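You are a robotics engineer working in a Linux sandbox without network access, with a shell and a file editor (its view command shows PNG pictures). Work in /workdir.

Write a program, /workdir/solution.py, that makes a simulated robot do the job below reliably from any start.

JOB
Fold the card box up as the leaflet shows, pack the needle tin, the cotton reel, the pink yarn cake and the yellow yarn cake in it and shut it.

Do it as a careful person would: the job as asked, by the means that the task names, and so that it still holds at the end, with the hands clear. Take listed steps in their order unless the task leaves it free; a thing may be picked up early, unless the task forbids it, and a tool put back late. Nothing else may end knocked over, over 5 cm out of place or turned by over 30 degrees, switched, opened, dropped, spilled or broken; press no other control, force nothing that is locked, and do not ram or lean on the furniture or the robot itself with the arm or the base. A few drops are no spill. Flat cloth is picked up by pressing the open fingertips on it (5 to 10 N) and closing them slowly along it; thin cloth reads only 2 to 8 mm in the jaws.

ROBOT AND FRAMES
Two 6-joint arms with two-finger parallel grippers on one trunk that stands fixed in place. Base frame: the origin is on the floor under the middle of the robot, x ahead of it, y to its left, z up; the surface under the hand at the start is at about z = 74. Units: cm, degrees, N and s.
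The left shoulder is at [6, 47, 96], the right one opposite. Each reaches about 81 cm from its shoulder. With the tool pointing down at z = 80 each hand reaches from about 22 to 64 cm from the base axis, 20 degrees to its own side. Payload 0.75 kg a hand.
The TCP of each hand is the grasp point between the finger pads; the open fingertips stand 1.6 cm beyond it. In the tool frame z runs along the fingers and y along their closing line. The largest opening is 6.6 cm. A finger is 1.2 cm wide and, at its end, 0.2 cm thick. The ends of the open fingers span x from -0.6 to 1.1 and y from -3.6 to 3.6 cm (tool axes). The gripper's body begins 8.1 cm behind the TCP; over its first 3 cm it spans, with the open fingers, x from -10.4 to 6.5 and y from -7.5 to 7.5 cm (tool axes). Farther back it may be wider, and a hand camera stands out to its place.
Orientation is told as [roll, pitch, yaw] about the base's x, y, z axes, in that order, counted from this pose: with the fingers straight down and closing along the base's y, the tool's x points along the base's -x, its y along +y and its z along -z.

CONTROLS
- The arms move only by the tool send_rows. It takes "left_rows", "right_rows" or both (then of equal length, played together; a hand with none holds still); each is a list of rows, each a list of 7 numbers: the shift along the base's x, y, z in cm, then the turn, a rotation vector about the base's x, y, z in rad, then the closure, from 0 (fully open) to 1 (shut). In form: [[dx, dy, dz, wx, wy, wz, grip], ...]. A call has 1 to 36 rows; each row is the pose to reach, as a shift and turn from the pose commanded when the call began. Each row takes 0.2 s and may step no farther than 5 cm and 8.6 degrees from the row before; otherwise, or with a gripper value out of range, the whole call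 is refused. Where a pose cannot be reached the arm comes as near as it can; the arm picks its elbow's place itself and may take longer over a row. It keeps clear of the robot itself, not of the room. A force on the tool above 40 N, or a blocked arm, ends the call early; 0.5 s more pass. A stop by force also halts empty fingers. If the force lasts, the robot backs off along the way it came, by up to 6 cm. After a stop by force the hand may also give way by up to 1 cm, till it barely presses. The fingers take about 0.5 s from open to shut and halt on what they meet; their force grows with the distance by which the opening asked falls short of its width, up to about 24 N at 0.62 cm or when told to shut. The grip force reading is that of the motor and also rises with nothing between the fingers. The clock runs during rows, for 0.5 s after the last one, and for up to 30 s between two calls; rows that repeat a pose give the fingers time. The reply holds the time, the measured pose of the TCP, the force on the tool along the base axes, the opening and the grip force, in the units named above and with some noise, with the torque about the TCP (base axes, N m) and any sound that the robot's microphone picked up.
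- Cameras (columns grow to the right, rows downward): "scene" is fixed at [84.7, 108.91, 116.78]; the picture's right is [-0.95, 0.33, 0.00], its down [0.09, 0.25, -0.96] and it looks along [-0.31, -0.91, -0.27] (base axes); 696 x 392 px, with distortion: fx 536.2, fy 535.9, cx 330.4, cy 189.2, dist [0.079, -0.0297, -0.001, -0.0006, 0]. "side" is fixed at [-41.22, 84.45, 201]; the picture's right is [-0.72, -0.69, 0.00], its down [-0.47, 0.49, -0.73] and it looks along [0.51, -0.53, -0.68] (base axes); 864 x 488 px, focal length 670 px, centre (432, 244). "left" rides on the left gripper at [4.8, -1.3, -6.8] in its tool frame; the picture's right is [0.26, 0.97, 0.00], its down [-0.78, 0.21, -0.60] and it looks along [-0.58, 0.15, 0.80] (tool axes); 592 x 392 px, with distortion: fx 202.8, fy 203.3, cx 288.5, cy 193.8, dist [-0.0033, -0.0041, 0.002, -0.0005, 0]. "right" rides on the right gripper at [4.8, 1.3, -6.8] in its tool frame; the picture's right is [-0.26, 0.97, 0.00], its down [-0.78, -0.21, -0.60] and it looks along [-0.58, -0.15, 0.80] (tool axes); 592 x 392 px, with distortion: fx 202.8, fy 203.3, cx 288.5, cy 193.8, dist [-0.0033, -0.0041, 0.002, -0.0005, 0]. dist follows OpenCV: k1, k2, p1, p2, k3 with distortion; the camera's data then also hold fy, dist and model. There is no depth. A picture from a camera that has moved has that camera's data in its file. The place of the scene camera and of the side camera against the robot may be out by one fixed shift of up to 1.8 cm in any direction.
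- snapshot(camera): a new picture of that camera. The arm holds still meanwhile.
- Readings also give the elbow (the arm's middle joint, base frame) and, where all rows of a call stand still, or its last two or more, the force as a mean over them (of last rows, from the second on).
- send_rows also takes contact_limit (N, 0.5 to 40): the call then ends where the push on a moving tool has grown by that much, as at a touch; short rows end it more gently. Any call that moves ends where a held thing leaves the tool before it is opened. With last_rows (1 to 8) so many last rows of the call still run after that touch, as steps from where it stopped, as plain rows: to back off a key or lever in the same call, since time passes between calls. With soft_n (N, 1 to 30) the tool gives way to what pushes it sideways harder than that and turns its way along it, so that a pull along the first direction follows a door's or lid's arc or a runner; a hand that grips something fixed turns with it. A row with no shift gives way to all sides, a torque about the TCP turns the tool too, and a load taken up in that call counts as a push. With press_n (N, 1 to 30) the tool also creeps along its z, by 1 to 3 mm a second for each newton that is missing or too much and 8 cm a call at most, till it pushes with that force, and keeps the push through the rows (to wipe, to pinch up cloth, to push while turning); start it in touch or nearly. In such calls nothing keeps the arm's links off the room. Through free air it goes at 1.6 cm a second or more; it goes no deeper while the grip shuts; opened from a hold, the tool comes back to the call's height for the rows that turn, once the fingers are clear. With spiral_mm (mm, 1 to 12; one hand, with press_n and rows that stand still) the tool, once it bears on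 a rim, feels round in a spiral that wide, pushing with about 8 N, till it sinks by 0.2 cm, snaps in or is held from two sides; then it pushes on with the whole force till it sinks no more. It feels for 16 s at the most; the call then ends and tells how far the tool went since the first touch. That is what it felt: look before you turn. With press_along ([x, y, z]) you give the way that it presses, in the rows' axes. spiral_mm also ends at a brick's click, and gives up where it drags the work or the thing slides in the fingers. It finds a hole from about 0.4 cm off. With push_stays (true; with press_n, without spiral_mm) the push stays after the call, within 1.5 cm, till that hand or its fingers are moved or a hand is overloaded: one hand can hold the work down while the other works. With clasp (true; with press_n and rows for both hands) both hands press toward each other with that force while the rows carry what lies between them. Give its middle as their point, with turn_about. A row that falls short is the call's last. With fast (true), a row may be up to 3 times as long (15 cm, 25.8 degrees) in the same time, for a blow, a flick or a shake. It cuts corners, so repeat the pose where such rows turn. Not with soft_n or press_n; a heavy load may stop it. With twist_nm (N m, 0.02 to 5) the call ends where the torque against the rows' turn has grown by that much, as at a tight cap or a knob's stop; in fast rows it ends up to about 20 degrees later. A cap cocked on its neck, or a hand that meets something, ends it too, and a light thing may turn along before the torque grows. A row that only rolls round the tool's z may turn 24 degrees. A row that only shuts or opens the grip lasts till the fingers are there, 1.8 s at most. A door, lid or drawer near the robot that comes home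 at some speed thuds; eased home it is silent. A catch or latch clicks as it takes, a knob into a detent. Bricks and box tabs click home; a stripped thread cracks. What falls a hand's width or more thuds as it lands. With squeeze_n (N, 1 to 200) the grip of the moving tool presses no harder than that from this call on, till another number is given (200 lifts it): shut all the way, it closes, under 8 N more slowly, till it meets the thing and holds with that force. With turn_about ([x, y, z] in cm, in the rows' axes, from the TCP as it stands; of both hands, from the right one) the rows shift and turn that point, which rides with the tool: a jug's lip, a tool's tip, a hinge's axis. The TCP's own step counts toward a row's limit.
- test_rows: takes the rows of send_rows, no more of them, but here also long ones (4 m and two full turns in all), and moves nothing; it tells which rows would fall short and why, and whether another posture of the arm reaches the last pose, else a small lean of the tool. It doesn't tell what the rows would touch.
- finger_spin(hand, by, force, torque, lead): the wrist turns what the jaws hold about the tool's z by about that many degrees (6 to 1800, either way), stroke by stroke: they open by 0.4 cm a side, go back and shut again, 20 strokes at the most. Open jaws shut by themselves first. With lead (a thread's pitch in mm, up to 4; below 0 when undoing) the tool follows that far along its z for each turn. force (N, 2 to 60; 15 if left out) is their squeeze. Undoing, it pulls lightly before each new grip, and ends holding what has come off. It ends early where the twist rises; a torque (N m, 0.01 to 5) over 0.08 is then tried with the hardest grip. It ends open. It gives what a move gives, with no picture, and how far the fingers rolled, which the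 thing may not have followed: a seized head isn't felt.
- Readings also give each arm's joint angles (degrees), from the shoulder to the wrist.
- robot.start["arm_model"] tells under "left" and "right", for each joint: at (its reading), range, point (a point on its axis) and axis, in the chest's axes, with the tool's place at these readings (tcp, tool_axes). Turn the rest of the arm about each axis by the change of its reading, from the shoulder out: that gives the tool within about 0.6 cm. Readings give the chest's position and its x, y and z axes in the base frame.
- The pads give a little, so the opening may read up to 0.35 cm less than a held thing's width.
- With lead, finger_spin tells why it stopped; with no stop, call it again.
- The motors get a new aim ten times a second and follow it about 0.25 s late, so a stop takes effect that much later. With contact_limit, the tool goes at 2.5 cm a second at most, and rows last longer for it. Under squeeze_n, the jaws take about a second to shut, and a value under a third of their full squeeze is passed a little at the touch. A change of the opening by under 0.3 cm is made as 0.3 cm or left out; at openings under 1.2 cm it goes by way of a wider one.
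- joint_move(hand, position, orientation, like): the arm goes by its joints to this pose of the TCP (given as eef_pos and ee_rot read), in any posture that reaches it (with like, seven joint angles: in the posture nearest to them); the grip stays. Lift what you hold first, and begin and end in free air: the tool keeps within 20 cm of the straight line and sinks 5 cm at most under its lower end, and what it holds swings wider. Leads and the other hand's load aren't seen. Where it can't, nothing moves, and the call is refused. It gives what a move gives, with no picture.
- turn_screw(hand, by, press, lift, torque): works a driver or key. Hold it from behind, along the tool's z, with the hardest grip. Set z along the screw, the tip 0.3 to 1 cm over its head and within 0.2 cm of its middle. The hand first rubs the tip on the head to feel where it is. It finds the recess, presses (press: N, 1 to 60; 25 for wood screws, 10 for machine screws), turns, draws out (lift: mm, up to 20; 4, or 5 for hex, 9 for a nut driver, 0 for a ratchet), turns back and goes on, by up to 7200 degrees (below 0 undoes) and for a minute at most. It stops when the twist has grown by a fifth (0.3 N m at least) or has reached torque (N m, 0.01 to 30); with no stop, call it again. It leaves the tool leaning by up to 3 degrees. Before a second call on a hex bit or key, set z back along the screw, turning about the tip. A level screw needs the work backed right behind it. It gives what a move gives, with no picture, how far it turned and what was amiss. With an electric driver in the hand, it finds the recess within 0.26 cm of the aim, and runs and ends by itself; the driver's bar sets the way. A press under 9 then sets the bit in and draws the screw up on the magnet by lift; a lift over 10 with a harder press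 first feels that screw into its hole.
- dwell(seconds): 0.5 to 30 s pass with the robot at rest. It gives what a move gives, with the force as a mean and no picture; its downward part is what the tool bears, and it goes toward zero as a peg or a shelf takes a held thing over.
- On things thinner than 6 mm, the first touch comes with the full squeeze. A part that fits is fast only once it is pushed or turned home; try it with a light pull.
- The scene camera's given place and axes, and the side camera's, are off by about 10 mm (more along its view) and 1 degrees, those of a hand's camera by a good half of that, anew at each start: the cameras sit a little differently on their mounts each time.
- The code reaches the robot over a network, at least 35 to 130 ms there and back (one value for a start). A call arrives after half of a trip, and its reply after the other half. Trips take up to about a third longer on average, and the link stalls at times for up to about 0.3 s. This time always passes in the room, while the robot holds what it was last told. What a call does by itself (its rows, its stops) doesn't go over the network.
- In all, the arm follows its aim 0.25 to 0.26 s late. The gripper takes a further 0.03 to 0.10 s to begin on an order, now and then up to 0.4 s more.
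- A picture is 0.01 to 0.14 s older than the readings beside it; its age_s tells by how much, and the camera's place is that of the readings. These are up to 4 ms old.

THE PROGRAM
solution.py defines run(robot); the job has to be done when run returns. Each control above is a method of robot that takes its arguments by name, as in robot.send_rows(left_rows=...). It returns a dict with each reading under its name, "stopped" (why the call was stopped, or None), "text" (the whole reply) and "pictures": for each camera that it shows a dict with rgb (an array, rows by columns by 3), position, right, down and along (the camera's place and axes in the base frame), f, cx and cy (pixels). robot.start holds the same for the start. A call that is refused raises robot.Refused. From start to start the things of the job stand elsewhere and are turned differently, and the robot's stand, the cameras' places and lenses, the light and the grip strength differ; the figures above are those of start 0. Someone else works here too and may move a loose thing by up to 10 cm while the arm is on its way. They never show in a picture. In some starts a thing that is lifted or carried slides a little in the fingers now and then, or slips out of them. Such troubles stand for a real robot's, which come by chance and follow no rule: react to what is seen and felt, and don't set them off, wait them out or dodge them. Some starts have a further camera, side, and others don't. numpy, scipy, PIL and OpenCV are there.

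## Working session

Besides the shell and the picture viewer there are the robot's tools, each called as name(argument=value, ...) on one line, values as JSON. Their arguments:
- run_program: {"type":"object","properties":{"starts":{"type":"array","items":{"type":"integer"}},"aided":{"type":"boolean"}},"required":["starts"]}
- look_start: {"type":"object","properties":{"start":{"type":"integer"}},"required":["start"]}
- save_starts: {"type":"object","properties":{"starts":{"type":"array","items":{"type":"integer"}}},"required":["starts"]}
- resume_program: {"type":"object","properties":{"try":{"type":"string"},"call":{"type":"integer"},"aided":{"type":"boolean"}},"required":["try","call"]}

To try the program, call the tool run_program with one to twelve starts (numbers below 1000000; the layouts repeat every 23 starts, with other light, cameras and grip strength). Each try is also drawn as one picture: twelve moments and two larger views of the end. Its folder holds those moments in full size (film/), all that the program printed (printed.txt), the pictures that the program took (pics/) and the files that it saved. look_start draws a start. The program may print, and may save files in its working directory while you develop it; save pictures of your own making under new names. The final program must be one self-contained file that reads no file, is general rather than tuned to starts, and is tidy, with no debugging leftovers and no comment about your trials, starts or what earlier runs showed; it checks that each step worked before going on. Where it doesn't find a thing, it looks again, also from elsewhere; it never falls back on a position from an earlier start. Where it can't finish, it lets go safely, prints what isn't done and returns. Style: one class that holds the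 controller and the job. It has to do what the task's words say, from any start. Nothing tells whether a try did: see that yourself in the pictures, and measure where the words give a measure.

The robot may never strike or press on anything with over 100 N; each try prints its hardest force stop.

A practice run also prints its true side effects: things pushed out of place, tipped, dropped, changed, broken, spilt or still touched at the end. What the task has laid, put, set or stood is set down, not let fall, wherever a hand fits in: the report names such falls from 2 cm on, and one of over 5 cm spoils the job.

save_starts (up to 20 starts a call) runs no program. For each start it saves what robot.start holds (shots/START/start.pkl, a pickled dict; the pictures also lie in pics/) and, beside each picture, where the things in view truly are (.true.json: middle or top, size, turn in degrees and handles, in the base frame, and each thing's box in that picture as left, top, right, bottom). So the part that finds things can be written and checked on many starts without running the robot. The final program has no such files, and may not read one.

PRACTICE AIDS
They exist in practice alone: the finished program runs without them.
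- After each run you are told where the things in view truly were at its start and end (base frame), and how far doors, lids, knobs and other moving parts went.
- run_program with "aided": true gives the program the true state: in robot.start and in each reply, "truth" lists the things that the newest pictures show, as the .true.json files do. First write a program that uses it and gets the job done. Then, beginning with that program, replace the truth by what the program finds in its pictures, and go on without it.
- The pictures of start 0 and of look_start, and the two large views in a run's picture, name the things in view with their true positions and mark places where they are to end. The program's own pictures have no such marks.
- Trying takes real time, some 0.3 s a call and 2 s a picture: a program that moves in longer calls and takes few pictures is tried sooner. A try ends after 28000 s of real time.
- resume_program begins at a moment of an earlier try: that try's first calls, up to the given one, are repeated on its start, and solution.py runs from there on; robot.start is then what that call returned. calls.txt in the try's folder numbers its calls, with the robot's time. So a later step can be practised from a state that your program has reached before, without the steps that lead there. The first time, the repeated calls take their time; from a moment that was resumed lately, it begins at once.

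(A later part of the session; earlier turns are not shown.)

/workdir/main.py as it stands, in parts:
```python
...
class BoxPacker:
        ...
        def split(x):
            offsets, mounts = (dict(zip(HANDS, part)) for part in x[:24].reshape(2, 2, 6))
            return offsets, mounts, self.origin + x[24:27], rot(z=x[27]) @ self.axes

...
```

```bash
cd /workdir; cat prog/b_motion.py
```

```text
class BoxPacker:
    """The controller of both arms and the job that it does."""

    def __init__(self, robot):
        self.robot = robot
        self.readings = robot.start
        self.sounds = ''
        self.tints = {}
        self.offsets = {hand: np.zeros(6) for hand in HANDS}
        self.mounts = {hand: np.zeros(6) for hand in HANDS}
        self.goal, self.slack, self.sent, self.push = {}, {}, {}, {}
        self.opening = {hand: OPEN for hand in HANDS}
        self.adrift = set()
        self.start_from_readings()
        self.origin, self.axes, self.mirror = vec(0, 0, TABLE_HEIGHT), np.eye(3), 1
        self.front, self.back = 'right', 'left'
        self.table_edge = 15.0
        self.angles = {name: 0.0 for name in PANELS}
        self.places = {}
        self.surveyed = []
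        self.carrying = False

    # The arm's geometry and give.

    @staticmethod
    def arm(hand, joints):
        """The TCP, the tool's axes and each joint's axis and place, in the base frame."""
        s = -HANDS[hand]
        root = rot(z=s * joints[0])
        upper = root @ rot(y=joints[1])
        fore = upper @ rot(y=joints[2])
        rolled = fore @ rot(z=s * joints[3])
        tool = rolled @ rot(y=joints[4]) @ rot(z=s * joints[5])
        shoulder = SHOULDER[hand]
        elbow = shoulder + upper @ vec(ELBOW_OFFSET, 0, LINK)
        wrist = elbow + LINK * fore[:, 2]
        axes = np.array([s * root[:, 2], root[:, 1], root[:, 1], s * fore[:, 2], rolled[:, 1],
                         s * tool[:, 2]])
        places = np.array([shoulder, shoulder, elbow, wrist, wrist, wrist])
        return wrist + WRIST_TO_TCP * tool[:, 2], tool, axes, places

    def joints_for(self, hand, tip, tool):
        """The joint readings for a pose in the box frame; the tool leans in where it's too far."""
        tip = self.origin + self.axes @ tip - SHOULDER[hand]
        tool = self.axes @ tool * vec(1, self.mirror, 1)
        for _ in range(100):
            wrist = tip - tool @ (FINGERTIP + vec(0, 0, WRIST_TO_TCP))
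            if np.linalg.norm(wrist) < WRIST_REACH:
                break
            tool = rot(*0.3 * unit(np.cross(tip, wrist))) @ tool
        else:
            raise RuntimeError('a place is out of reach')
        upper, kink = np.hypot(ELBOW_OFFSET, LINK), heading((LINK, ELBOW_OFFSET))
        bend = np.degrees(np.arccos((wrist @ wrist - upper ** 2 - LINK ** 2) / (2 * upper * LINK)))
        pitch = (heading((wrist[2], np.hypot(*wrist[:2])))
                 - heading((upper + LINK * cosd(bend), LINK * sind(bend))))
        rest = (rot(z=heading(wrist)) @ rot(y=pitch + bend)).T @ tool
        s, flip = -HANDS[hand], -1 if rest[0, 2] < 0 and rest[2, 2] > cosd(28) else 1
        joints = vec(s * heading(wrist), pitch - kink, bend + kink, s * heading(flip * rest[:, 2]),
                     flip * np.degrees(np.arccos(rest[2, 2])),
                     s * heading(flip * vec(-rest[2, 0], rest[2, 1])))
        return np.clip(joints - self.offsets[hand], JOINT_LOW, JOINT_HIGH)

    def deflection(self, hand, joints, push):
        """How far the soft joints must be told ahead to bear the arm's weight and exert a push."""
        tcp, tool, axes, places = self.arm(hand, joints)
        upper, fore = (places[2] - places[1]) / LINK, (places[3] - places[2]) / LINK
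        x, z, none = tool[:, 0], tool[:, 2], np.zeros(3)
        levers = np.array([none, 0.99 * upper + 0.58 * fore + 0.31 * z, 0.68 * fore + 0.12 * z,
                           0.53 * z, 0.14 * z + 0.1 * x, none])
        weight = (np.cross(levers, vec(0, 0, 1)) * axes).sum(1)
        torque = (np.cross(tcp + tool @ FINGERTIP - places, push) * axes).sum(1) / 100
        return weight + np.degrees(torque / JOINT_STIFFNESS)

    def joints(self, hand):
        return np.delete(self.readings[hand + '_joint angles'], 2)

    def box_pose(self, hand, joints):
        tcp, tool = self.arm(hand, joints + self.offsets[hand])[:2]
        return ((tcp + tool @ FINGERTIP - self.origin) @ self.axes,
                self.axes.T @ tool * vec(1, self.mirror, 1))

    def tip(self, hand):
        """Where the point between the fingertips is."""
        return self.box_pose(hand, self.joints(hand))[0]

    def aim(self, hand):
        """What the hand was last told."""
        return Way(*self.box_pose(hand, self.goal[hand]), self.opening[hand], self.push[hand])

    def gap(self, hand):
        return self.readings[hand + '_opening']

    def in_box_frame(self, place):
        return (vec(place[0], place[1], self.origin[2]) - self.origin) @ self.axes

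    # Moving.

    def note(self, reply):
        self.readings = reply
        self.sounds += ' '.join(re.findall('heard: .*', reply['text']))

    def start_from_readings(self):
        """Guess the commanded poses where they are unknown: at the start and after a stop."""
        for hand in HANDS:
            joints = self.joints(hand)
            self.goal[hand], self.slack[hand], self.push[hand] = joints, np.zeros(6), NO_PUSH
            self.sent[hand] = self.arm(hand, joints + self.deflection(hand, joints, NO_PUSH))[:2]
        self.adrift = set(HANDS)

    def anchor(self, hand):
        """In free air, make a guessed command certain by giving it as an absolute pose."""
        if hand in self.adrift:
            tcp, tool = self.sent[hand]
            angles = Rotation.from_matrix(tool @ TOOL_DOWN).as_euler('xyz', degrees=True)
            self.note(self.robot.joint_move(hand=hand, position=tcp.tolist(),
                                            orientation=angles.tolist(),
                                            like=self.readings[hand + '_joint angles']))
            self.adrift.remove(hand)

    def move(self, ways, step=2.5, turn=7.0, hold=0, **options):
        """Take hands through lists of ways together, at so many cm and degrees a row."""
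        last = {hand: self.aim(hand) for hand in ways}
        targets = {hand: [] for hand in ways}
        for leg in zip(*ways.values()):
            spans, count = {}, 1
            for hand, way in zip(ways, leg):
                start = last[hand]
                end = Way(*[old if new is None else new for old, new in zip(start, way)])
                first, final = (self.joints_for(hand, w.tip, w.tool) for w in (start, end))
                if np.abs(final - first).max() > 180 and min(start.tip[2], end.tip[2]) < 6:
                    raise RuntimeError('the wrist would have to turn right round')
                count = max(count, np.linalg.norm(end.tip - start.tip) / step,
                            np.linalg.norm(turn_between(start.tool, end.tool)) / turn,
                            np.abs(final - first).max() / 9,
                            np.linalg.norm(end.push - start.push) / 5)
                spans[hand], last[hand] = (start, end, first, final), end
            for part in np.linspace(0, 1, int(np.ceil(count - 1e-3)) + 1)[1:]:
                for hand, (start, end, first, final) in spans.items():
                    tip, _, opening, push = (a + part * (b - a) for a, b in zip(start, end))
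                    tool = self.box_pose(hand, first + part * (final - first))[1]
                    targets[hand].append((self.joints_for(hand, tip, tool), opening, push))
        self.play({hand: self.commands(hand, row + row[-1:] * hold)
                   for hand, row in targets.items()}, options)

    def commands(self, hand, targets):
        """The poses to command so that weight, push and friction leave the arm at its targets."""
        poses = []
        for joints, opening, push in targets:
            self.slack[hand] = np.clip(self.slack[hand] + 10 * (joints - self.goal[hand]), -1, 1)
            self.goal[hand], self.opening[hand], self.push[hand] = joints, opening, push
            load = self.deflection(hand, joints, self.axes @ push)
            lag = self.slack[hand] * (JOINT_FRICTION + GEAR_FRICTION * np.abs(load))
            closure = float(np.clip(1 - opening / OPEN, 0, 1))
            poses.append((*self.arm(hand, joints + load + lag)[:2], closure))
        return poses

    def play(self, poses, options):
        """Send commanded poses as rows, halving the steps that are too long for one."""
        poses = [dict(zip(poses, row)) for row in zip(*poses.values())]
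        while poses:
            before, count = self.sent, 0
            while count < min(len(poses), 36):
                row = poses[count]
                turns = {hand: turn_between(before[hand][1], row[hand][1]) for hand in row}
                if any(np.linalg.norm(row[hand][0] - before[hand][0]) > 4.9
                       or np.linalg.norm(turns[hand]) > 8.5 for hand in row):
                    poses.insert(count, {hand: ((before[hand][0] + row[hand][0]) / 2,
                                                rot(*turns[hand] / 2) @ before[hand][1],
                                                row[hand][2]) for hand in row})
                else:
                    before, count = row, count + 1
            rows = {hand + '_rows': [self.as_row(hand, *row[hand]) for row in poses[:count]]
                    for hand in before}
            self.note(self.robot.send_rows(**rows, **options))
            self.sent = {**self.sent, **{hand: pose[:2] for hand, pose in before.items()}}
            text = self.readings['text']
            if 'left the tool' in text and not self.carrying:
                count = int(re.search(r'stopped in row (\d+)', text).group(1)) - 1
                kept = dict(self.goal), dict(self.slack), dict(self.push)
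                self.start_from_readings()
                self.goal, self.slack, self.push = kept
            elif self.readings['stopped'] or 'out of reach' in text:
                self.start_from_readings()
                raise RuntimeError('a move was stopped')
            poses = poses[count:]

    def as_row(self, hand, tcp, tool, closure):
        turn = np.radians(turn_between(self.sent[hand][1], tool))
        return [*(tcp - self.sent[hand][0]).tolist(), *turn.tolist(), closure]

    def go(self, hand, *ways, **options):
        self.move({hand: ways}, **options)

    def wait(self, seconds):
        self.note(self.robot.dwell(seconds=seconds))

    def clear_height(self):
        """A height at which the fingertips pass over the box and the things."""
        return max(9.0, max(part.rim[:, 2].max() for part in self.shape(self.angles).values()) + 3)

    def travel(self, hand, way, hold=0):
        """Go up, over and down to a way."""
        start = self.aim(hand).tip
        height = self.clear_height()
        if start[2] < height - 0.5:
            self.go(hand, Way(vec(*start[:2], height), push=NO_PUSH))
        self.anchor(hand)
        above = vec(*way.tip[:2], max(height, way.tip[2]))
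        self.go(hand, way._replace(tip=above), way, step=3.5, hold=hold)

    def stand_by(self, hand, y=None):
        """Take a hand out of the other one's way."""
        home = 1 if hand == self.back else -1
        way = Way(vec(0, y or 4 + 26 * home, 19), lean(0, 0, 90 * home), OPEN)
        now = self.aim(hand)
        if np.linalg.norm(now.tip - way.tip) > 1.5 or (now.tool * way.tool).sum() < 2.97:
            self.travel(hand, way)

    def press(self, hand, x, y, tool, opening, force):
        """Hold the card down on the table."""
        self.travel(hand, Way(vec(x, y, 8), tool, opening))
        self.go(hand, Way(vec(x, y, 1.5)), Way(vec(x, y, 0.5)), Way(push=vec(0, 0, -force)), step=2)

    def back_off(self):
        """Stop pushing, let go and take both hands up."""
        self.carrying = False
        for hand in HANDS:
            try:
                opening = min(self.gap(hand) + 1.5, OPEN)
                self.go(hand, Way(opening=opening, push=NO_PUSH), hold=3, squeeze_n=200)
                tip = self.aim(hand).tip
                self.go(hand, Way(vec(*tip[:2], max(tip[2], 18))), step=1.5)
            except (RuntimeError, self.robot.Refused):
                continue
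```

```bash
cd /workdir; cat prog/c_vision.py; cat dev.py; cat mkdev.sh; cat vw.py
```

```text
    # Pictures.

    def snapshot(self, hand):
        return self.read_picture(hand, self.robot.snapshot(camera=hand)['pictures'][hand])

    def read_picture(self, hand, picture):
        """A picture with its camera, its colours against the table's and what each pixel shows."""
        rgb = picture['rgb'].astype(np.float32)
        view = SimpleNamespace(hand=hand, joints=self.joints(hand), dist=vec(*picture['dist']),
                               focal=vec(picture['f'], picture['fy']),
                               centre=vec(picture['cx'], picture['cy']),
                               sharp=cv2.GaussianBlur(rgb, (0, 0), 0.6))
        self.place_camera(view, self.offsets[hand], self.mounts[hand])
        logs = np.log(cv2.GaussianBlur(rgb, (0, 0), 1.0) + 4)
        on_table = self.rectified(view, logs, np.arange(30, 57), np.arange(-55, 56)).reshape(-1, 3)
        on_table = on_table[on_table[:, 2] > 0]
        if len(on_table) < 100:
            on_table = logs.reshape(-1, 3)
        bright = on_table[on_table[:, 2] > np.percentile(on_table[:, 2], 97) - 0.25]
        tints, unclipped = bright - bright[:, 2:], bright.max(axis=1) < np.log(250)
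        if unclipped.mean() > 0.1:
            self.tints[hand] = np.median(tints[unclipped], axis=0)
        logs -= np.median(bright[:, 2]) + self.tints.get(hand, np.median(tints, axis=0))
        view.redness, view.yellowness = logs[..., 0] - logs[..., 1], logs[..., 1] - logs[..., 2]
        view.light = logs.mean(axis=2)
        warmth = view.redness + view.yellowness + 0.14 * view.light
        card = (warmth > 0.19) & (view.light > -2.2)
        table = (warmth < 0.15) & (view.light > -0.75) & (np.abs(view.redness) < 0.15)
        view.kinds = (card * INSIDE + table * OUTSIDE).astype(np.float32)
        edge = [(self.table_edge, y, self.origin[2]) for y in range(-70, 71, 2)]
        far = [(90, y, self.origin[2]) for y in range(70, -71, -2)]
        view.kinds *= self.filled(view, [np.array(edge + far)])
        return view

    @staticmethod
    def mount(hand, error):
        """The hand camera's place and axes in the tool frame."""
        k = HANDS[hand]
        along = unit(vec(-0.577, 0.153 * k, 0.802))
        right = unit(np.cross(vec(-0.776, 0.205 * k, -0.597), along))
        axes = np.column_stack([right, np.cross(along, right), along])
        return vec(4.76, -1.27 * k, -6.75) + error[:3], rot(*error[3:]) @ axes

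    def place_camera(self, view, offsets, mount_error):
        tcp, tool = self.arm(view.hand, view.joints + offsets)[:2]
        place, axes = self.mount(view.hand, mount_error)
        view.place, view.axes = tcp + tool @ place, tool @ axes

    @staticmethod
    def lens(view, points):
        """The pixels of points in the camera's own frame."""
        flat = points[..., :2] / np.maximum(points[..., 2:], 1e-2)
        x, y = flat[..., 0], flat[..., 1]
        r = np.minimum(x * x + y * y, 4.0)
        k1, k2, p1, p2, k3 = view.dist
        gain = 1 + r * (k1 + r * (k2 + r * k3)) + 2 * np.clip(p1 * y + p2 * x, -0.1, 0.1)
        return (flat * gain[..., None] + r[..., None] * vec(p2, p1)) * view.focal + view.centre

    def pixels(self, view, points):
        return self.lens(view, (points - view.place) @ view.axes)

    def rectified(self, view, image, xs, ys):
        """An image as it lies on the table, with x down the rows and y along them."""
        grid = np.stack(np.meshgrid(xs, ys, [self.origin[2]], indexing='ij'), axis=-1)[:, :, 0]
        pixels = np.clip(self.pixels(view, grid), -9, 9999).astype(np.float32)
        return cv2.remap(image, pixels, None, cv2.INTER_NEAREST)

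    def filled(self, view, polygons):
        mask = np.zeros(view.light.shape, np.uint8)
        for polygon in polygons:
            pixels = np.clip(self.pixels(view, polygon), -2e4, 2e4)
            cv2.fillPoly(mask, [np.round(pixels * 16).astype(np.int32)], 1, shift=4)
        return mask

    @staticmethod
    def sampled(image, pixels, order=0):
        return map_coordinates(image, [pixels[..., 1], pixels[..., 0]], order=order)

    def find_edges(self, image, kinds, pixels, normals, reach):
        """The strongest step from a dark inside to a bright outside along each normal."""
        steps = np.arange(-reach - 3, reach + 3.1, 0.5)
        line = pixels[:, None] + steps[:, None] * normals[:, None]
        values, kind = self.sampled(image, line, 1), self.sampled(kinds, line)
        rise = values[:, 8:-4] - values[:, 4:-8]
        usable = rise * (kind[:, :-12] == INSIDE) * (kind[:, 12:] == OUTSIDE)
        best = np.clip(usable.argmax(axis=1), 1, rise.shape[1] - 2)
        rows = np.arange(len(best))
        before, peak, after = (rise[rows, best + i] for i in (-1, 0, 1))
        fine = np.clip((before - after) / np.minimum(2 * (before - 2 * peak + after), -1e-6), -1, 1)
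        return pixels + (steps[best + 6] + fine / 2)[:, None] * normals, usable[rows, best] > 15

    # The box in pictures.

    @staticmethod
    def shape(angles):
        """Each panel's rim, the rim's direction and the inner face's normal in the box frame."""
        parts = {None: SimpleNamespace(turn=np.eye(3), shift=vec(0, 0, HALF_CARD))}
        for name, flat in PANELS.items():
            parent, fold = parts[flat.parent], rot(*angles[name] * flat.axis)
            turn = parent.turn @ fold
            shift = parent.shift + parent.turn @ (flat.crease - fold @ flat.crease)
            parts[name] = SimpleNamespace(turn=turn, shift=shift, rim=flat.rim @ turn.T + shift,
                                          along=flat.along @ turn.T,
                                          face=np.tile(turn[:, 2], (len(flat.rim), 1)))
        del parts[None]
        return parts

    def box_mask(self, view, angles, origin, axes):
        return self.filled(view, [origin + (part.rim + s * HALF_CARD * part.face) @ axes.T
                                  for part in self.shape(angles).values() for s in (1, -1)])

    def silhouette(self, view, angles, origin, axes, panels):
        """The rim points that border the box's image: which, on what face, and their normals."""
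        parts = self.shape(angles)
        rim, along, face = (np.vstack([getattr(parts[name], field) for name in panels])
                            for field in ('rim', 'along', 'face'))
        outward, sight = np.cross(along, face), (view.place - origin) @ axes - rim
        depth = -HALF_CARD * np.sign((sight * outward).sum(1) * (sight * face).sum(1))[:, None]
        edge = rim + depth * face
        here, ahead, outside = (self.pixels(view, origin + (edge + shift) @ axes.T)
                                for shift in (0, 0.05 * along, 0.1 * outward + depth * face))
        normals = unit(ahead - here)[:, ::-1] * vec(1, -1)
        normals *= np.sign(((outside - here) * normals).sum(1))[:, None]
        free = 1 - self.box_mask(view, angles, origin, axes)
        chosen = self.sampled(free, here + 2.5 * normals) * self.sampled(free, here + 6 * normals)
        chosen = np.flatnonzero(chosen)
        return chosen, depth[chosen], normals[chosen]

    def fit_box(self, view, expected, panels, hinges=(), reach=12, floating=False):
        """Match the edges of some panels: by the box's place, some hinges and, if the camera's
        pose is in doubt, the box's height and tilt."""
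        doubt = 1.0 if floating else 1e-3
        spread = np.r_[3, 3, 3 * doubt, 6 * doubt, 6 * doubt, 8, np.full(len(hinges), 10.0)]

        def state(x):
            folds = {name: expected[name] + more for name, more in zip(hinges, x[6:])}
            return {**expected, **folds}, self.origin + x[:3], rot(*x[3:6]) @ self.axes

        def points(x):
            parts = self.shape(state(x)[0])
            rim = np.vstack([parts[name].rim for name in panels])[chosen]
            return rim + depth * np.vstack([parts[name].face for name in panels])[chosen]

        def pixels(x):
            _, origin, axes = state(x)
            return self.pixels(view, origin + points(x) @ axes.T)

        def misfit(x):
            return ((pixels(x) - found) * normals).sum(1)

        x = np.zeros(len(spread))
        for span in (span for span in (30, 20, 12, 8, 5, 3, 3) if span <= reach):
            chosen, depth, normals = self.silhouette(view, *state(x), panels)
            found, seen = self.find_edges(view.sharp[..., 2], view.kinds, pixels(x), normals, span)
            x, sigma = robust_step(misfit, x, spread, span / 5, 0.2 * seen)
        good = seen & (np.abs(misfit(x)) < 1.5)
        inner, outer = (self.sampled(view.kinds, pixels(x) + k * normals) for k in (-3, 3))
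        angles, origin, axes = state(x)
        return SimpleNamespace(angles=angles, origin=origin, axes=axes, sigma=sigma, view=view,
                               share=good.sum() / max((good | (inner * outer != 0)).sum(), 20),
                               points=points(x)[good], found=found[good], normals=normals[good])

    def cover(self, view, angles, origin, axes):
        """How well the box covers the card in a picture, less a little for unexpected folds."""
        change = sum(abs(angles[name] - self.angles[name]) for name in PANELS)
        return (view.kinds * self.box_mask(view, angles, origin, axes)).sum() - 2 * change

    def search_box(self, views, turns, radius):
        """Move and turn the box frame to where the box's outline best fits pictures."""
        xs, ys = np.arange(-20, 110), np.arange(-85, 86)
        ground = np.clip(sum(self.rectified(view, view.kinds, xs, ys) for view in views), -1, 1)
        eye = (views[0].place - self.origin) @ self.axes
        outlines = [eye[:2] + (part.rim[:, :2] - eye[:2]) * eye[2] / (eye[2] - part.rim[:, 2:])
                    for part in self.shape(self.angles).values()]
        far = np.hypot(*np.meshgrid(xs[45:-45] - self.origin[0], ys[45:-45] - self.origin[1],
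                                    indexing='ij')) > radius
        best = (-np.inf,)
        for turn in turns:
            axes = rot(z=turn) @ self.axes
            body = np.zeros((91, 91), np.uint8)
            for outline in outlines:
                corners = (outline @ axes[:2, :2].T + 45)[:, ::-1]
                cv2.fillPoly(body, [np.round(corners * 16).astype(np.int32)], 1, shift=4)
            ring = cv2.dilate(body, np.ones((7, 7))) - body
            pattern = (body / body.sum() - ring / ring.sum()).astype(np.float32)
            scores = cv2.matchTemplate(ground, pattern, cv2.TM_CCORR) - 9 * far
            i, j = np.unravel_index(scores.argmax(), scores.shape)
            if scores[i, j] > best[0]:
                best = scores[i, j], vec(xs[i + 45], ys[j + 45], self.origin[2]), axes
        _, self.origin, self.axes = best

    def look(self, hand, x, y, hinges=(), panels=tuple(PANELS), guesses=()):
        """Find the box anew from above a place on it, and how far some hinges are folded."""
        def carried(name):
            return name is not None and (name in hinges or carried(PANELS[name].parent))

        steady = [name for name in panels if not carried(name)]
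        guesses = guesses or [{name: angle} for name in hinges for angle in range(0, 111, 5)]
        home = 1 if hand == self.back else -1
        for part, higher, camera in ((1, 0, 90), (1, 0, 90), (0, 5, 135), (0, 8, 180), (0, 4, 90)):
            tip = vec(part * x, y, max(17, self.clear_height()) + higher)
            self.travel(hand, Way(tip, lean(0, 0, camera * home), OPEN), hold=2)
            view = self.snapshot(hand)
            before = self.origin
            if self.match_box(view, steady, panels, hinges, guesses):
                if np.linalg.norm(self.origin - before) < 3:
                    return view
            else:
                known = self.origin, self.axes
                self.search_box([view], range(-45, 46, 3), 14)
                if not self.match_box(view, steady, panels, hinges, guesses):
                    self.origin, self.axes = known
        raise RuntimeError('the box is not to be seen')

    def match_box(self, view, steady, panels, hinges, guesses):
        """Fit the box from the folds expected and from the guess that suits the picture best."""
        known = self.origin, self.axes
        if hinges and steady:
            fit = self.fit_box(view, self.angles, steady)
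            if fit.share > 0.7:
                self.origin, self.axes = fit.origin, fit.axes
        guess = max(({**self.angles, **guess} for guess in [{}, *guesses]),
                    key=lambda angles: self.cover(view, angles, self.origin, self.axes))
        fits = [self.fit_box(view, angles, panels, hinges)
                for angles in [guess] + [self.angles] * (guess != self.angles)]
        fit = max(fits, key=lambda fit: self.cover(view, fit.angles, fit.origin, fit.axes))
        if fit.share < 0.65 or fit.sigma[:2].max() > 0.3 or fit.sigma[5] > 1:
            self.origin, self.axes = known
            return False
        self.origin, self.axes, self.angles = fit.origin, fit.axes, fit.angles
        return True

    # Calibration.

    def fit_fingers(self, view):
        """Match the open fingers' edges, which tie the camera to the fingertips."""
        points, along = [], []
        for s in (1, -1):
            for start, direction, sense, span in (
                    (vec(0.84, 3.585 * s, 1.63), vec(0.204, 0.426 * s, -1), -s, (0.3, 3, 14)),
                    (vec(0, 3.3 * s, 1.63), vec(-1, 0, 0), s, (-0.3, 0.3, 6)),
                    (vec(-0.12, 3.3 * s, 1.63), vec(-0.36, 0.099 * s, -1), s, (0.3, 5, 20))):
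                points += [start + t * direction for t in np.linspace(*span)]
                along += [sense * direction] * span[2]
        points, along = np.array(points), np.array(along)

        def pixels(error, shift=0):
            place, axes = self.mount(view.hand, error)
            return self.lens(view, (points + shift - place) @ axes)

        def misfit(error):
            return ((pixels(error) - found) * normals).sum(1)[seen]

        red = view.sharp[..., 0]
        kinds = np.where(red < 100, INSIDE, OUTSIDE)
        error = np.zeros(6)
        for reach in (30, 20, 12, 8, 5, 3, 3):
            normals = unit(pixels(error, 0.02 * along) - pixels(error))[:, ::-1] * vec(-1, 1)
            found, seen = self.find_edges(red, kinds, pixels(error), normals, reach)
            error, _ = robust_step(misfit, error, MOUNT_SPREAD, reach / 5, 0.5)
        return error, misfit

    def calibrate(self, fits, fingers):
        """Find the joints' offsets, the cameras' mounts and the blank's place from all pictures."""
        def split(x):
            offsets, mounts = (dict(zip(HANDS, part)) for part in x[:24].reshape(2, 2, 6))
            return offsets, mounts, self.origin + x[24:27], rot(z=x[27]) @ self.axes

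        def misfit(x):
            offsets, mounts, origin, axes = split(x)
            errors = [fingers[hand](mounts[hand]) for hand in HANDS]
            for fit in fits:
                self.place_camera(fit.view, offsets[fit.view.hand], mounts[fit.view.hand])
                pixels = self.pixels(fit.view, origin + fit.points @ axes.T)
                errors.append(((pixels - fit.found) * fit.normals).sum(1))
            return np.concatenate(errors)

        weight = np.concatenate([np.full(len(fingers[hand](np.zeros(6))), 1.0) for hand in HANDS]
                                + [np.full(len(fit.points), 0.1) for fit in fits])
        spread = np.r_[OFFSET_SPREAD, OFFSET_SPREAD, MOUNT_SPREAD, MOUNT_SPREAD, 5, 5, 0.2, 10]
        x = np.r_[(*self.offsets.values(), *self.mounts.values(), np.zeros(4))]
        for scale in (8, 4, 2, 1, 1):
            x, _ = robust_step(misfit, x, spread, scale, weight)
        error = np.median(np.abs(misfit(x)))
        self.offsets, self.mounts, self.origin, self.axes = split(x)
        return error

    # The things in pictures.

    @staticmethod
    def coloured(view, name, margin=0.0):
        thing = THINGS[name]
        return ((view.redness > thing.redness[0]) & (view.redness < thing.redness[1])
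                & (view.yellowness > thing.yellowness[0] + margin)
                & (view.yellowness < thing.yellowness[1]) & (view.light > -1.7)).astype(np.uint8)

    def shows_in_box(self, view, name):
        """Whether a thing's top is seen over the box's floor; the reel is told by its hole."""
        steps, top = np.arange(-6.6, 6.7, 0.2), THINGS[name].height + 2 * HALF_CARD
        spots = np.array([(x, y, top) for x in steps for y in steps])
        radius = 0.8 if name == 'needle tin' else 1.2
        middle, ring = (self.pixels(view, self.origin + points @ self.axes.T)
                        for points in (spots, spots[:, None] + radius * COMPASS))
        share = self.sampled(self.coloured(view, name), ring).mean(1)
        if name == 'cotton reel':
            hole = self.sampled(view.light, ring).min(1) - self.sampled(view.light, middle)
            return ((share > 0.5) & (hole > 0.25)).any()
        return share.max() > 0.75

    def find_thing(self, view, name):
        """The places where a thing's colour and outline fit: (x, y, turn) and the misfit.  After a
        slip the tin may stand on its long edge."""
        found = []
        for margin in (0.0, 0.11) if name == 'cotton reel' else (0.0,):
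            coloured = self.coloured(view, name, margin)
            mask = cv2.morphologyEx(coloured, cv2.MORPH_OPEN, np.ones((3, 3)))
            mask = cv2.dilate(mask, cv2.getStructuringElement(cv2.MORPH_CROSS, (3, 3)))
            for contour in cv2.findContours(mask, cv2.RETR_EXTERNAL, cv2.CHAIN_APPROX_NONE)[0]:
                hull = cv2.convexHull(contour)
                inside = cv2.fillConvexPoly(np.zeros_like(mask), hull, 1) > 0
                if 60 < inside.sum() < 2e4 and coloured[inside].mean() > 0.55:
                    for roll in (0, 90) if name == 'needle tin' else (0,):
                        found += self.fit_thing(view, name, hull[:, 0].astype(float), roll)
        return sorted(found, key=lambda sighting: sighting[1])

    def fit_thing(self, view, name, hull, roll):
        """Match how far a blob and the thing's image extend in each direction."""
        thing = THINGS[name]
        tall = thing.width if roll else thing.height
        top = self.origin[2] + tall
        camera = np.array([[view.focal[0], 0, view.centre[0]], [0, view.focal[1], view.centre[1]],
                           [0, 0, 1]])
        rays = cv2.undistortPoints(hull[:, None], camera, view.dist)[:, 0]
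        rays = np.column_stack([rays, np.ones(len(rays))]) @ view.axes.T
        if rays[:, 2].max() > -0.3:
            return []
        blob = view.place[:2] + rays[:, :2] * (top - view.place[2]) / rays[:, 2:]
        compass = COMPASS[:, :2]
        extent, farthest = (blob @ compass.T).max(0), hull[(blob @ compass.T).argmax(0)]
        beyond = farthest + 3 * unit(farthest - hull.mean(0))
        unhidden = ((view.light > -1.15) | (np.abs(view.redness) > 0.25)).astype(np.uint8)
        clear = self.sampled(cv2.erode(unhidden, np.ones((3, 3))), beyond) > 0
        rim = COMPASS * thing.width / 2
        if thing.length > thing.width:
            rim = rim * 0.2 + np.sign(COMPASS) * vec(thing.length - 0.6, thing.width - 0.6, 0) / 2
        faces = np.array([rim + vec(0, 0, s * thing.height / 2) for s in (1, -1)]) @ rot(x=roll).T

        def misfit(x):
            middle = vec(*start[:2] + x[:2], top - tall / 2)
            sight = middle + faces @ rot(z=start[2] + x[2]).T - view.place
            shadow = view.place[:2] + sight[..., :2] * (top - view.place[2]) / sight[..., 2:]
            reach = (shadow @ compass.T).max(1)
            least = reach[0] if name == 'cotton reel' else reach.max(0)
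            return (extent + x[3] - np.clip(extent + x[3], least, reach.max(0)))[clear]

        if clear.sum() < (20 if name == 'cotton reel' else 14):
            return []
        centre, (length, width), turn = cv2.minAreaRect(blob.astype(np.float32))
        start = vec(*centre, turn if length > width else turn + 90)
        x = np.zeros(4)
        for scale in (1, 0.5, 0.3, 0.2):
            x, _ = robust_step(misfit, x, vec(5, 5, 30, 0.03), scale)
        place = start + x[:3]
        distance = np.linalg.norm(vec(*place[:2], top) - view.place)
        error = np.sqrt(np.mean(misfit(x) ** 2)) / (0.15 + 0.004 * distance)
        if name == 'cotton reel':
            rings = vec(*place[:2], top) + np.array([1.2 * COMPASS, 0.3 * COMPASS])
            wood, dark = self.sampled(view.light, self.pixels(view, rings))
            error += dark.min() > wood.min() - 0.05
        on_table = 12 < place[0] < 85 and abs(place[1]) < 68
        return [(place, error + distance / 100 + roll / 300)] if error < 1 and on_table else []



# ---- development harness ----
import base64, pickle, sys, time, traceback
np.set_printoptions(precision=2, suppress=True, linewidth=220)
KEYS = {'front wall': 'front wall', 'wall top': 'wall top', 'inner wall': 'inner wall', 'back wall': 'back wall', 'lid': 'lid', 'flap': 'lid flap'}
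def short(n): return n if isinstance(n, str) else f'{n[0]}{n[1]:+d}'
class Proxy:
    def __init__(s, robot, dev):
        s.r, s.dev, s.Refused, s.start, s.n = robot, dev, robot.Refused, robot.start, 0
    def __getattr__(s, k):
        def call(**kw):
            s.n += 1
            try: rep = getattr(s.r, k)(**kw)
            except s.Refused as e:
                s.dev.log(f'REFUSED {k} {e}'); raise
            s.dev.take(rep); s.last = rep
            return rep
        return call
class Dev(BoxPacker):
    def __init__(s, robot):
        s.T, s.shown, s.f, s.nv, s.t = {}, {}, open('log.txt', 'w'), 0, 0
        super().__init__(Proxy(robot, s)); s.take(robot.start); s.first = 0
    def take(s, rep):
        for t in rep.get('truth') or []: s.T[t['name']] = t
        s.t = rep.get('time_s', s.t)
    def log(s, *a, show=False):
        print(f'[{s.robot.n} {s.t:.0f}s]', *a, file=s.f, flush=True)
        if show: print(f'[{s.robot.n}]', *a)
    def tname(s, n):
        if isinstance(n, str): return 'card box ' + KEYS.get(n, n)
        side = 'right' if n[1] * s.mirror > 0 else 'left'
        return f"card box {side} {'lid wing' if n[0] == 'wing' else n[0]}"
    def true_angles(s): return {n: s.T[s.tname(n)]['now'] for n in PANELS if 'now' in s.T.get(s.tname(n), {})}
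    def box_error(s):
        b = s.T.get('card box')
        if not b: return f'box {s.origin} {heading(s.axes[0] * vec(1, -s.mirror, 1)):.1f}'
        yaw = heading(s.axes[:, 0] * s.mirror)
        return f"box {s.origin} err {s.origin[:2] - b['centre'][:2]} yaw {yaw:.1f} err {wrapped(yaw - b['yaw']):.1f}"
    def where(s, depth=2):
        f, tag = sys._getframe(depth), []
        while f and len(tag) < 2:
            if f.f_code.co_name not in ('move', 'go', 'work_front', 'play', 'note', 'anchor'): tag.append(f'{f.f_code.co_name}:{f.f_lineno}')
            f = f.f_back
        return '<'.join(tag)
    def note(s, reply):
        super().note(reply)
        now = {n: v for n, v in s.true_angles().items() if abs(v - s.shown.get(n, 0)) >= 1}; s.shown.update(now)
        x = ''
        for h in HANDS:
            t, a = s.tip(h), s.aim(h)
            if t[2] < 14 or np.linalg.norm(t - a.tip) > 0.6: x += f" {h[0].upper()}{t.round(1)} d{(t - a.tip).round(1)} F{(vec(*reply[h + '_force']) @ s.axes).round(0)} o{s.gap(h)}"
        s.log(s.where(), x, ' '.join(f'{short(n)}={v}' for n, v in now.items()), ' '.join(re.findall('heard: [^.]*', reply['text'])),
              f"STOP {reply['stopped']}" if reply['stopped'] else '', 'REACH ' + reply['text'][:300] if 'out of reach' in reply['text'] else '')
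    def commands(s, hand, targets):
        J = np.array([t[0] for t in targets])
        if np.abs(J[:, 3]).max() > 100 or (np.abs(J[:, 3]).max() > 70 and J[:, 4].min() < 33): s.log('WRIST', s.where(3), hand, 'j4', J[:, 3].min().round(), J[:, 3].max().round(), 'j5', J[:, 4].min().round(), J[:, 4].max().round(), 'now', s.joints(hand).round())
        return super().commands(hand, targets)
    def snapshot(s, hand):
        pic = s.robot.snapshot(camera=hand)['pictures'][hand]; s.nv += 1
        with open(f'view{s.robot.n:03d}.pkl', 'wb') as f:
            pickle.dump(dict(hand=hand, pic={**pic, 'rgb': cv2.imencode('.png', pic['rgb'])[1]}, state=s.state(), truth=dict(s.T), where=s.where()), f)
        return s.read_picture(hand, pic)
    def state(s):
        return {k: v for k, v in s.__dict__.items() if k not in ('robot', 'surveyed', 'f', 'T', 'shown', 'first', 'readings')} | {
            'calls': s.robot.n, 'readings': {k: v for k, v in s.readings.items() if k not in ('pictures', 'truth', 'text')}}
    def fit_box(s, *a, **kw):
        fit = super().fit_box(*a, **kw); s.lastfit = s.__dict__.get('lastfit', [])[-1:] + [fit]; return fit
    def match_box(s, view, steady, panels, hinges, guesses):
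        ok = super().match_box(view, steady, panels, hinges, guesses); fits = s.__dict__.pop('lastfit'); fit = ([f for f in fits if f.origin is s.origin] or fits)[-1]; T = s.true_angles()
        s.log(f'LOOK ok={ok} share {fit.share:.2f} n={len(fit.points)} sig {fit.sigma[[0, 1, 5]]}', s.box_error(),
              ' '.join(f"{short(n)} {fit.angles[n]:.0f}±{g:.1f}/{T.get(n)}" for n, g in zip(hinges, fit.sigma[6:])))
        return ok
    def find_blank(s, views):
        t = time.process_time(); ok = super().find_blank(views); s.__dict__.pop('lastfit', None)
        s.log('BLANK', ok, s.mirror, s.box_error(), s.offsets, s.mounts, 'edge', s.table_edge, f'cpu {time.process_time() - t:.0f}'); return ok
    def calibrate(s, fits, fingers):
        e = super().calibrate(fits, fingers); s.log(f'CAL {e:.2f} fits', [(f.view.hand[0], len(f.points)) for f in fits]); return e
    def find_thing(s, view, name, *a, **kw):
        r = super().find_thing(view, name, *a, **kw); t = s.T.get(name)
        if r or 'find_things' not in s.where(): s.log('THING', name, [(p.round(1), round(e, 2)) for p, e in r], t and (t['centre'], t['yaw']))
        return r
    def back_off(s):
        s.log('MISHAP', ' | '.join(f'{f.name}:{f.lineno}' for f in traceback.extract_tb(sys.exc_info()[2])), sys.exc_info()[1], show=True)
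        s.mishaps = getattr(s, 'mishaps', 0) + 1
        super().back_off()
        if s.mishaps > MAX_MISHAPS: raise Enough
    def steps(s):
        def wrap(i, name, step):
            def f():
                if i > LAST_STEP: raise Enough
                s.log(f'STEP {i} {name}'); step(); s.__dict__.pop('lastfit', None)
                with open('states.txt', 'a') as g: print(i + 1, s.robot.n, base64.b64encode(pickle.dumps(s.state())).decode(), file=g)
                s.log(f'DONE {i} {name}', s.box_error(), ' '.join(f'{short(n)}={v}' for n, v in s.true_angles().items() if abs(v) > 3))
            return name, f
        return [wrap(i, *st) for i, st in enumerate(super().steps())][s.first:]
class Enough(Exception): pass
MAX_MISHAPS, LAST_STEP, RESUME, FRESH = 6, 99, None, False
def run(robot):
    d = Dev(robot)
    if RESUME:
        st = pickle.loads(base64.b64decode(RESUME[1])); d.first = RESUME[0]; d.robot.n = st.pop('calls')
        if 'left_joint angles' in robot.start: st.pop('readings')
        d.__dict__.update(st)
        if FRESH:
            d.start_from_readings(); d.opening = {h: d.gap(h) for h in HANDS}
    try: d.run()
    except Enough: print('enough')
    except Exception:
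        d.log('CRASH', traceback.format_exc(), show=True)
    print(f't={d.t:.0f}', ' '.join(f'{short(n)}={v}' for n, v in d.true_angles().items() if abs(v) > 3))
#!/bin/bash
# usage: mkdev.sh [python settings] [run step]   e.g. mkdev.sh "LAST_STEP=4" 079_start5 3
./build.sh; cat main.py dev.py > solution.py; echo "$1" >> solution.py
if [ -n "$2" ]; then l=$(grep "^$3 " runs/$2*/states.txt | tail -1); echo "RESUME=($3,'$(echo $l | cut -d' ' -f3)')" >> solution.py; echo "resume at call $(echo $l | cut -d' ' -f2) of $(ls -d runs/$2*)"; fi
python3 -m py_compile solution.py
import sys,pickle,glob
from main import *
np.set_printoptions(precision=2,suppress=True,linewidth=200)
def loadview(f):
    d=pickle.load(open(f,'rb'));p=BoxPacker.__new__(BoxPacker);p.tints={};p.__dict__.update(d['state']);pic=dict(d['pic']);pic['rgb']=cv2.imdecode(pic['rgb'],1)
    p.rgb=pic['rgb'];p.T=d['truth'];p.where=d['where'];p.file=f
    return p,p.read_picture(d['hand'],pic)
KEYS={'flap':'lid flap'}
def tname(p,n):
    if isinstance(n,str): return 'card box '+KEYS.get(n,n)
    return f"card box {'right' if n[1]*p.mirror>0 else 'left'} {'lid wing' if n[0]=='wing' else n[0]}"
def true_angles(p): return {n:p.T.get(tname(p,n),{}).get('now',0) for n in PANELS}
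def draw(p,v,angles=None,kinds=False):
    im=p.rgb[:,:,::-1].copy()
    if kinds: im=(im*0.5+np.where(v.kinds[...,None]>0,(0,100,0),np.where(v.kinds[...,None]<0,(100,0,0),(0,0,0)))).astype(np.uint8)
    if angles is not None:
        for part in p.shape(angles).values():
            for x,y in p.pixels(v,p.origin+part.rim@p.axes.T):
                if 0<x<591 and 0<y<391: im[int(y+.5),int(x+.5)]=(0,0,255)
    im=im[::-1,::-1].copy();cv2.putText(im,p.file[5:-4],(5,15),0,0.5,(0,0,255),1);return im
def sheet(ims,cols,out='v/m.png',sc=1):
    while len(ims)%cols: ims.append(ims[0]*0)
    im=np.vstack([np.hstack(ims[i:i+cols]) for i in range(0,len(ims),cols)]);cv2.imwrite(out,cv2.resize(im,None,fx=sc,fy=sc,interpolation=cv2.INTER_AREA if sc<1 else cv2.INTER_CUBIC))
if __name__=='__main__':
    mode=sys.argv[1];ims=[]
    for f in sys.argv[3:]:
        p,v=loadview(f)
        if 'r' in mode: ims.append(draw(p,v))
        if 'k' in mode: ims.append(draw(p,v,true_angles(p) if 't' in mode else p.angles,True))
        if 'o' in mode: ims.append(draw(p,v,true_angles(p) if 't' in mode else p.angles))
    sheet(ims,int(sys.argv[2]))
```

```bash
cd /workdir; ls runs | tail -30; ls runs/111_start144 runs/111_start144/pics | head -30; ls runs/106*/view*.pkl | head -5; cat runs/111_start144/printed.txt; ls shots | head -40
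```

```text
107_start126
107_start127
107_start128
107_start129
107_start130
107_start131
107_start132
107_start133
107_start134
107_start135
108_start126
109_start126
110_start112
110_start113
110_start117
110_start121
110_start126
110_start128
111_start136
111_start137
111_start138
111_start139
111_start140
111_start141
111_start142
111_start143
111_start144
111_start145
111_start146
111_start149
runs/111_start144:
calls.txt
film
film.png
pics
printed.txt
solution.py

runs/111_start144/pics:
000_left.json
000_left.png
000_right.json
000_right.png
000_scene.json
000_scene.png
000_side.json
000_side.png
007_left.json
007_left.png
010_left.json
010_left.png
012_left.json
012_left.png
015_left.json
015_left.png
017_left.json
017_left.png
020_left.json
020_left.png
022_left.json
runs/106_start112/view006.pkl
runs/106_start112/view008.pkl
runs/106_start112/view010.pkl
runs/106_start112/view012.pkl
runs/106_start112/view014.pkl
Not done, as it did not work in several tries: clear the work area, fold up the far side, fold up the near side, fold in the ears, raise the front wall, lock the front wall, fold the back wall, fold the far wing, fold the near wing, fold the flap, pack the needle tin, pack the cotton reel, pack the pink yarn cake, pack the yellow yarn cake, shut the lid
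0
1
10
11
12
13
14
15
16
17
18
19
2
20
21
22
3
4
5
6
7
8
9
```

```bash
cd /workdir; for d in runs/111_start*; do echo $d $(grep -c . $d/calls.txt) $(grep joint_move $d/calls.txt | cut -c1-40 | tr '\n' '|'); done; head -5 runs/111_start136/calls.txt | cut -c1-200
```

```text
runs/111_start136 486 1 0.9 s joint_move|3 4.4 s joint_move|244 514.2 s joint_move|267 553.5 s joint_move|
runs/111_start137 483 1 0.9 s joint_move|3 4.1 s joint_move|257 548.3 s joint_move|261 552.6 s joint_move|
runs/111_start138 471 1 0.9 s joint_move|3 4.7 s joint_move|247 541.7 s joint_move|251 546.0 s joint_move|
runs/111_start139 504 1 0.9 s joint_move|3 4.5 s joint_move|280 599.1 s joint_move|284 603.5 s joint_move|
runs/111_start140 503 1 0.9 s joint_move|3 4.5 s joint_move|281 604.8 s joint_move|285 609.2 s joint_move|
runs/111_start141 492 1 0.9 s joint_move|3 4.6 s joint_move|268 574.1 s joint_move|272 578.4 s joint_move|
runs/111_start142 482 1 0.9 s joint_move|3 4.9 s joint_move|259 557.2 s joint_move|263 561.5 s joint_move|
runs/111_start143 493 1 0.9 s joint_move|3 4.3 s joint_move|268 558.4 s joint_move|272 562.6 s joint_move|
runs/111_start144 359 1 1.0 s joint_move|3 4.7 s joint_move|
runs/111_start145 488 1 0.9 s joint_move|3 4.1 s joint_move|265 560.8 s joint_move|269 565.1 s joint_move|
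runs/111_start146 489 1 0.9 s joint_move|3 4.6 s joint_move|246 519.8 s joint_move|250 524.0 s joint_move|392 832.5 s joint_move|432 894.8 s joint_move|
runs/111_start149 483 1 0.9 s joint_move|3 3.7 s joint_move|259 553.0 s joint_move|263 557.4 s joint_move|
1 0.9 s joint_move
2 3.6 s send_rows
3 4.4 s joint_move
4 7.0 s send_rows
5 9.1 s send_rows
```

```bash
cd /workdir; sed -n 378,400p runs/111_start146/calls.txt; sed -n 425,435p runs/111_start146/calls.txt; ls runs/111_start146/pics | grep png | tail -32 | tr '\n' ' '; cat probe.py
```

```text
378 812.2 s send_rows
379 812.3 s snapshot
380 812.5 s test_rows
381 815.9 s send_rows
382 815.9 s snapshot
383 816.0 s test_rows
384 817.6 s send_rows
385 819.0 s send_rows
386 823.3 s send_rows
387 826.3 s send_rows
388 827.7 s send_rows
389 828.5 s send_rows
390 830.0 s send_rows
391 831.8 s send_rows
392 832.5 s joint_move
393 835.5 s send_rows
394 835.6 s snapshot
395 835.9 s test_rows
396 839.1 s send_rows
397 839.2 s snapshot
398 839.3 s test_rows
399 840.4 s send_rows
400 842.8 s send_rows
425 886.8 s send_rows
426 888.2 s send_rows
427 891.9 s send_rows
428 892.0 s snapshot
429 893.6 s send_rows
430 893.7 s snapshot
431 894.0 s test_rows
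432 894.8 s joint_move
433 898.7 s send_rows
434 898.8 s snapshot
435 900.6 s send_rows
298_left.png 301_right.png 312_right.png 327_left.png 329_left.png 335_left.png 352_left.png 358_left.png 369_left.png 374_left.png 390_left.png 396_left.png 401_left.png 414_left.png 420_right.png 431_right.png 434_right.png 446_right.png 449_right.png 453_right.png 465_right.png 467_right.png 470_right.png 482_right.png 484_right.png 488_left.png 501_right.png 503_right.png 506_left.png 520_right.png 522_right.png 544_right.png def run(robot):
    r = robot.start
    for k in r:
        if k not in ('pictures', 'text', 'arm_model', 'truth'): print(k, r[k])
    print(r['text'][:300])
```

```bash
cd /workdir; cat > sheet.py <<'E'
import sys,cv2,numpy as np
fs=sys.argv[2:];cols=int(sys.argv[1]);ims=[]
for f in fs:
    im=cv2.imread(f)[::-1,::-1].copy();cv2.putText(im,f.split('/')[1]+' '+f.split('/')[-1],(5,15),0,0.5,(0,0,255),1);ims.append(im)
while len(ims)%cols: ims.append(ims[0]*0)
im=np.vstack([np.hstack(ims[i:i+cols]) for i in range(0,len(ims),cols)])
cv2.imwrite('v/m.png',cv2.resize(im,None,fx=0.75,fy=0.75,interpolation=cv2.INTER_AREA))
E
P=runs/111_start146/pics; python3 sheet.py 3 $P/431_right.png $P/434_right.png $P/446_right.png $P/449_right.png $P/453_right.png $P/465_right.png $P/520_right.png $P/522_right.png $(ls runs/111_start145/pics/*.png | tail -2 | head -1); ls $P/*.png | tail -40 | tr '\n' ' '
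```

```text
runs/111_start146/pics/226_left.png runs/111_start146/pics/238_left.png runs/111_start146/pics/240_left.png runs/111_start146/pics/249_left.png runs/111_start146/pics/253_right.png runs/111_start146/pics/266_right.png runs/111_start146/pics/268_right.png runs/111_start146/pics/292_right.png runs/111_start146/pics/298_left.png runs/111_start146/pics/301_right.png runs/111_start146/pics/312_right.png runs/111_start146/pics/327_left.png runs/111_start146/pics/329_left.png runs/111_start146/pics/335_left.png runs/111_start146/pics/352_left.png runs/111_start146/pics/358_left.png runs/111_start146/pics/369_left.png runs/111_start146/pics/374_left.png runs/111_start146/pics/390_left.png runs/111_start146/pics/396_left.png runs/111_start146/pics/401_left.png runs/111_start146/pics/414_left.png runs/111_start146/pics/420_right.png runs/111_start146/pics/431_right.png runs/111_start146/pics/434_right.png runs/111_start146/pics/446_right.png runs/111_start146/pics/449_right.png runs/111_start146/pics/453_right.png runs/111_start146/pics/465_right.png runs/111_start146/pics/467_right.png runs/111_start146/pics/470_right.png runs/111_start146/pics/482_right.png runs/111_start146/pics/484_right.png runs/111_start146/pics/488_left.png runs/111_start146/pics/501_right.png runs/111_start146/pics/503_right.png runs/111_start146/pics/506_left.png runs/111_start146/pics/520_right.png runs/111_start146/pics/522_right.png runs/111_start146/pics/544_right.png 
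```

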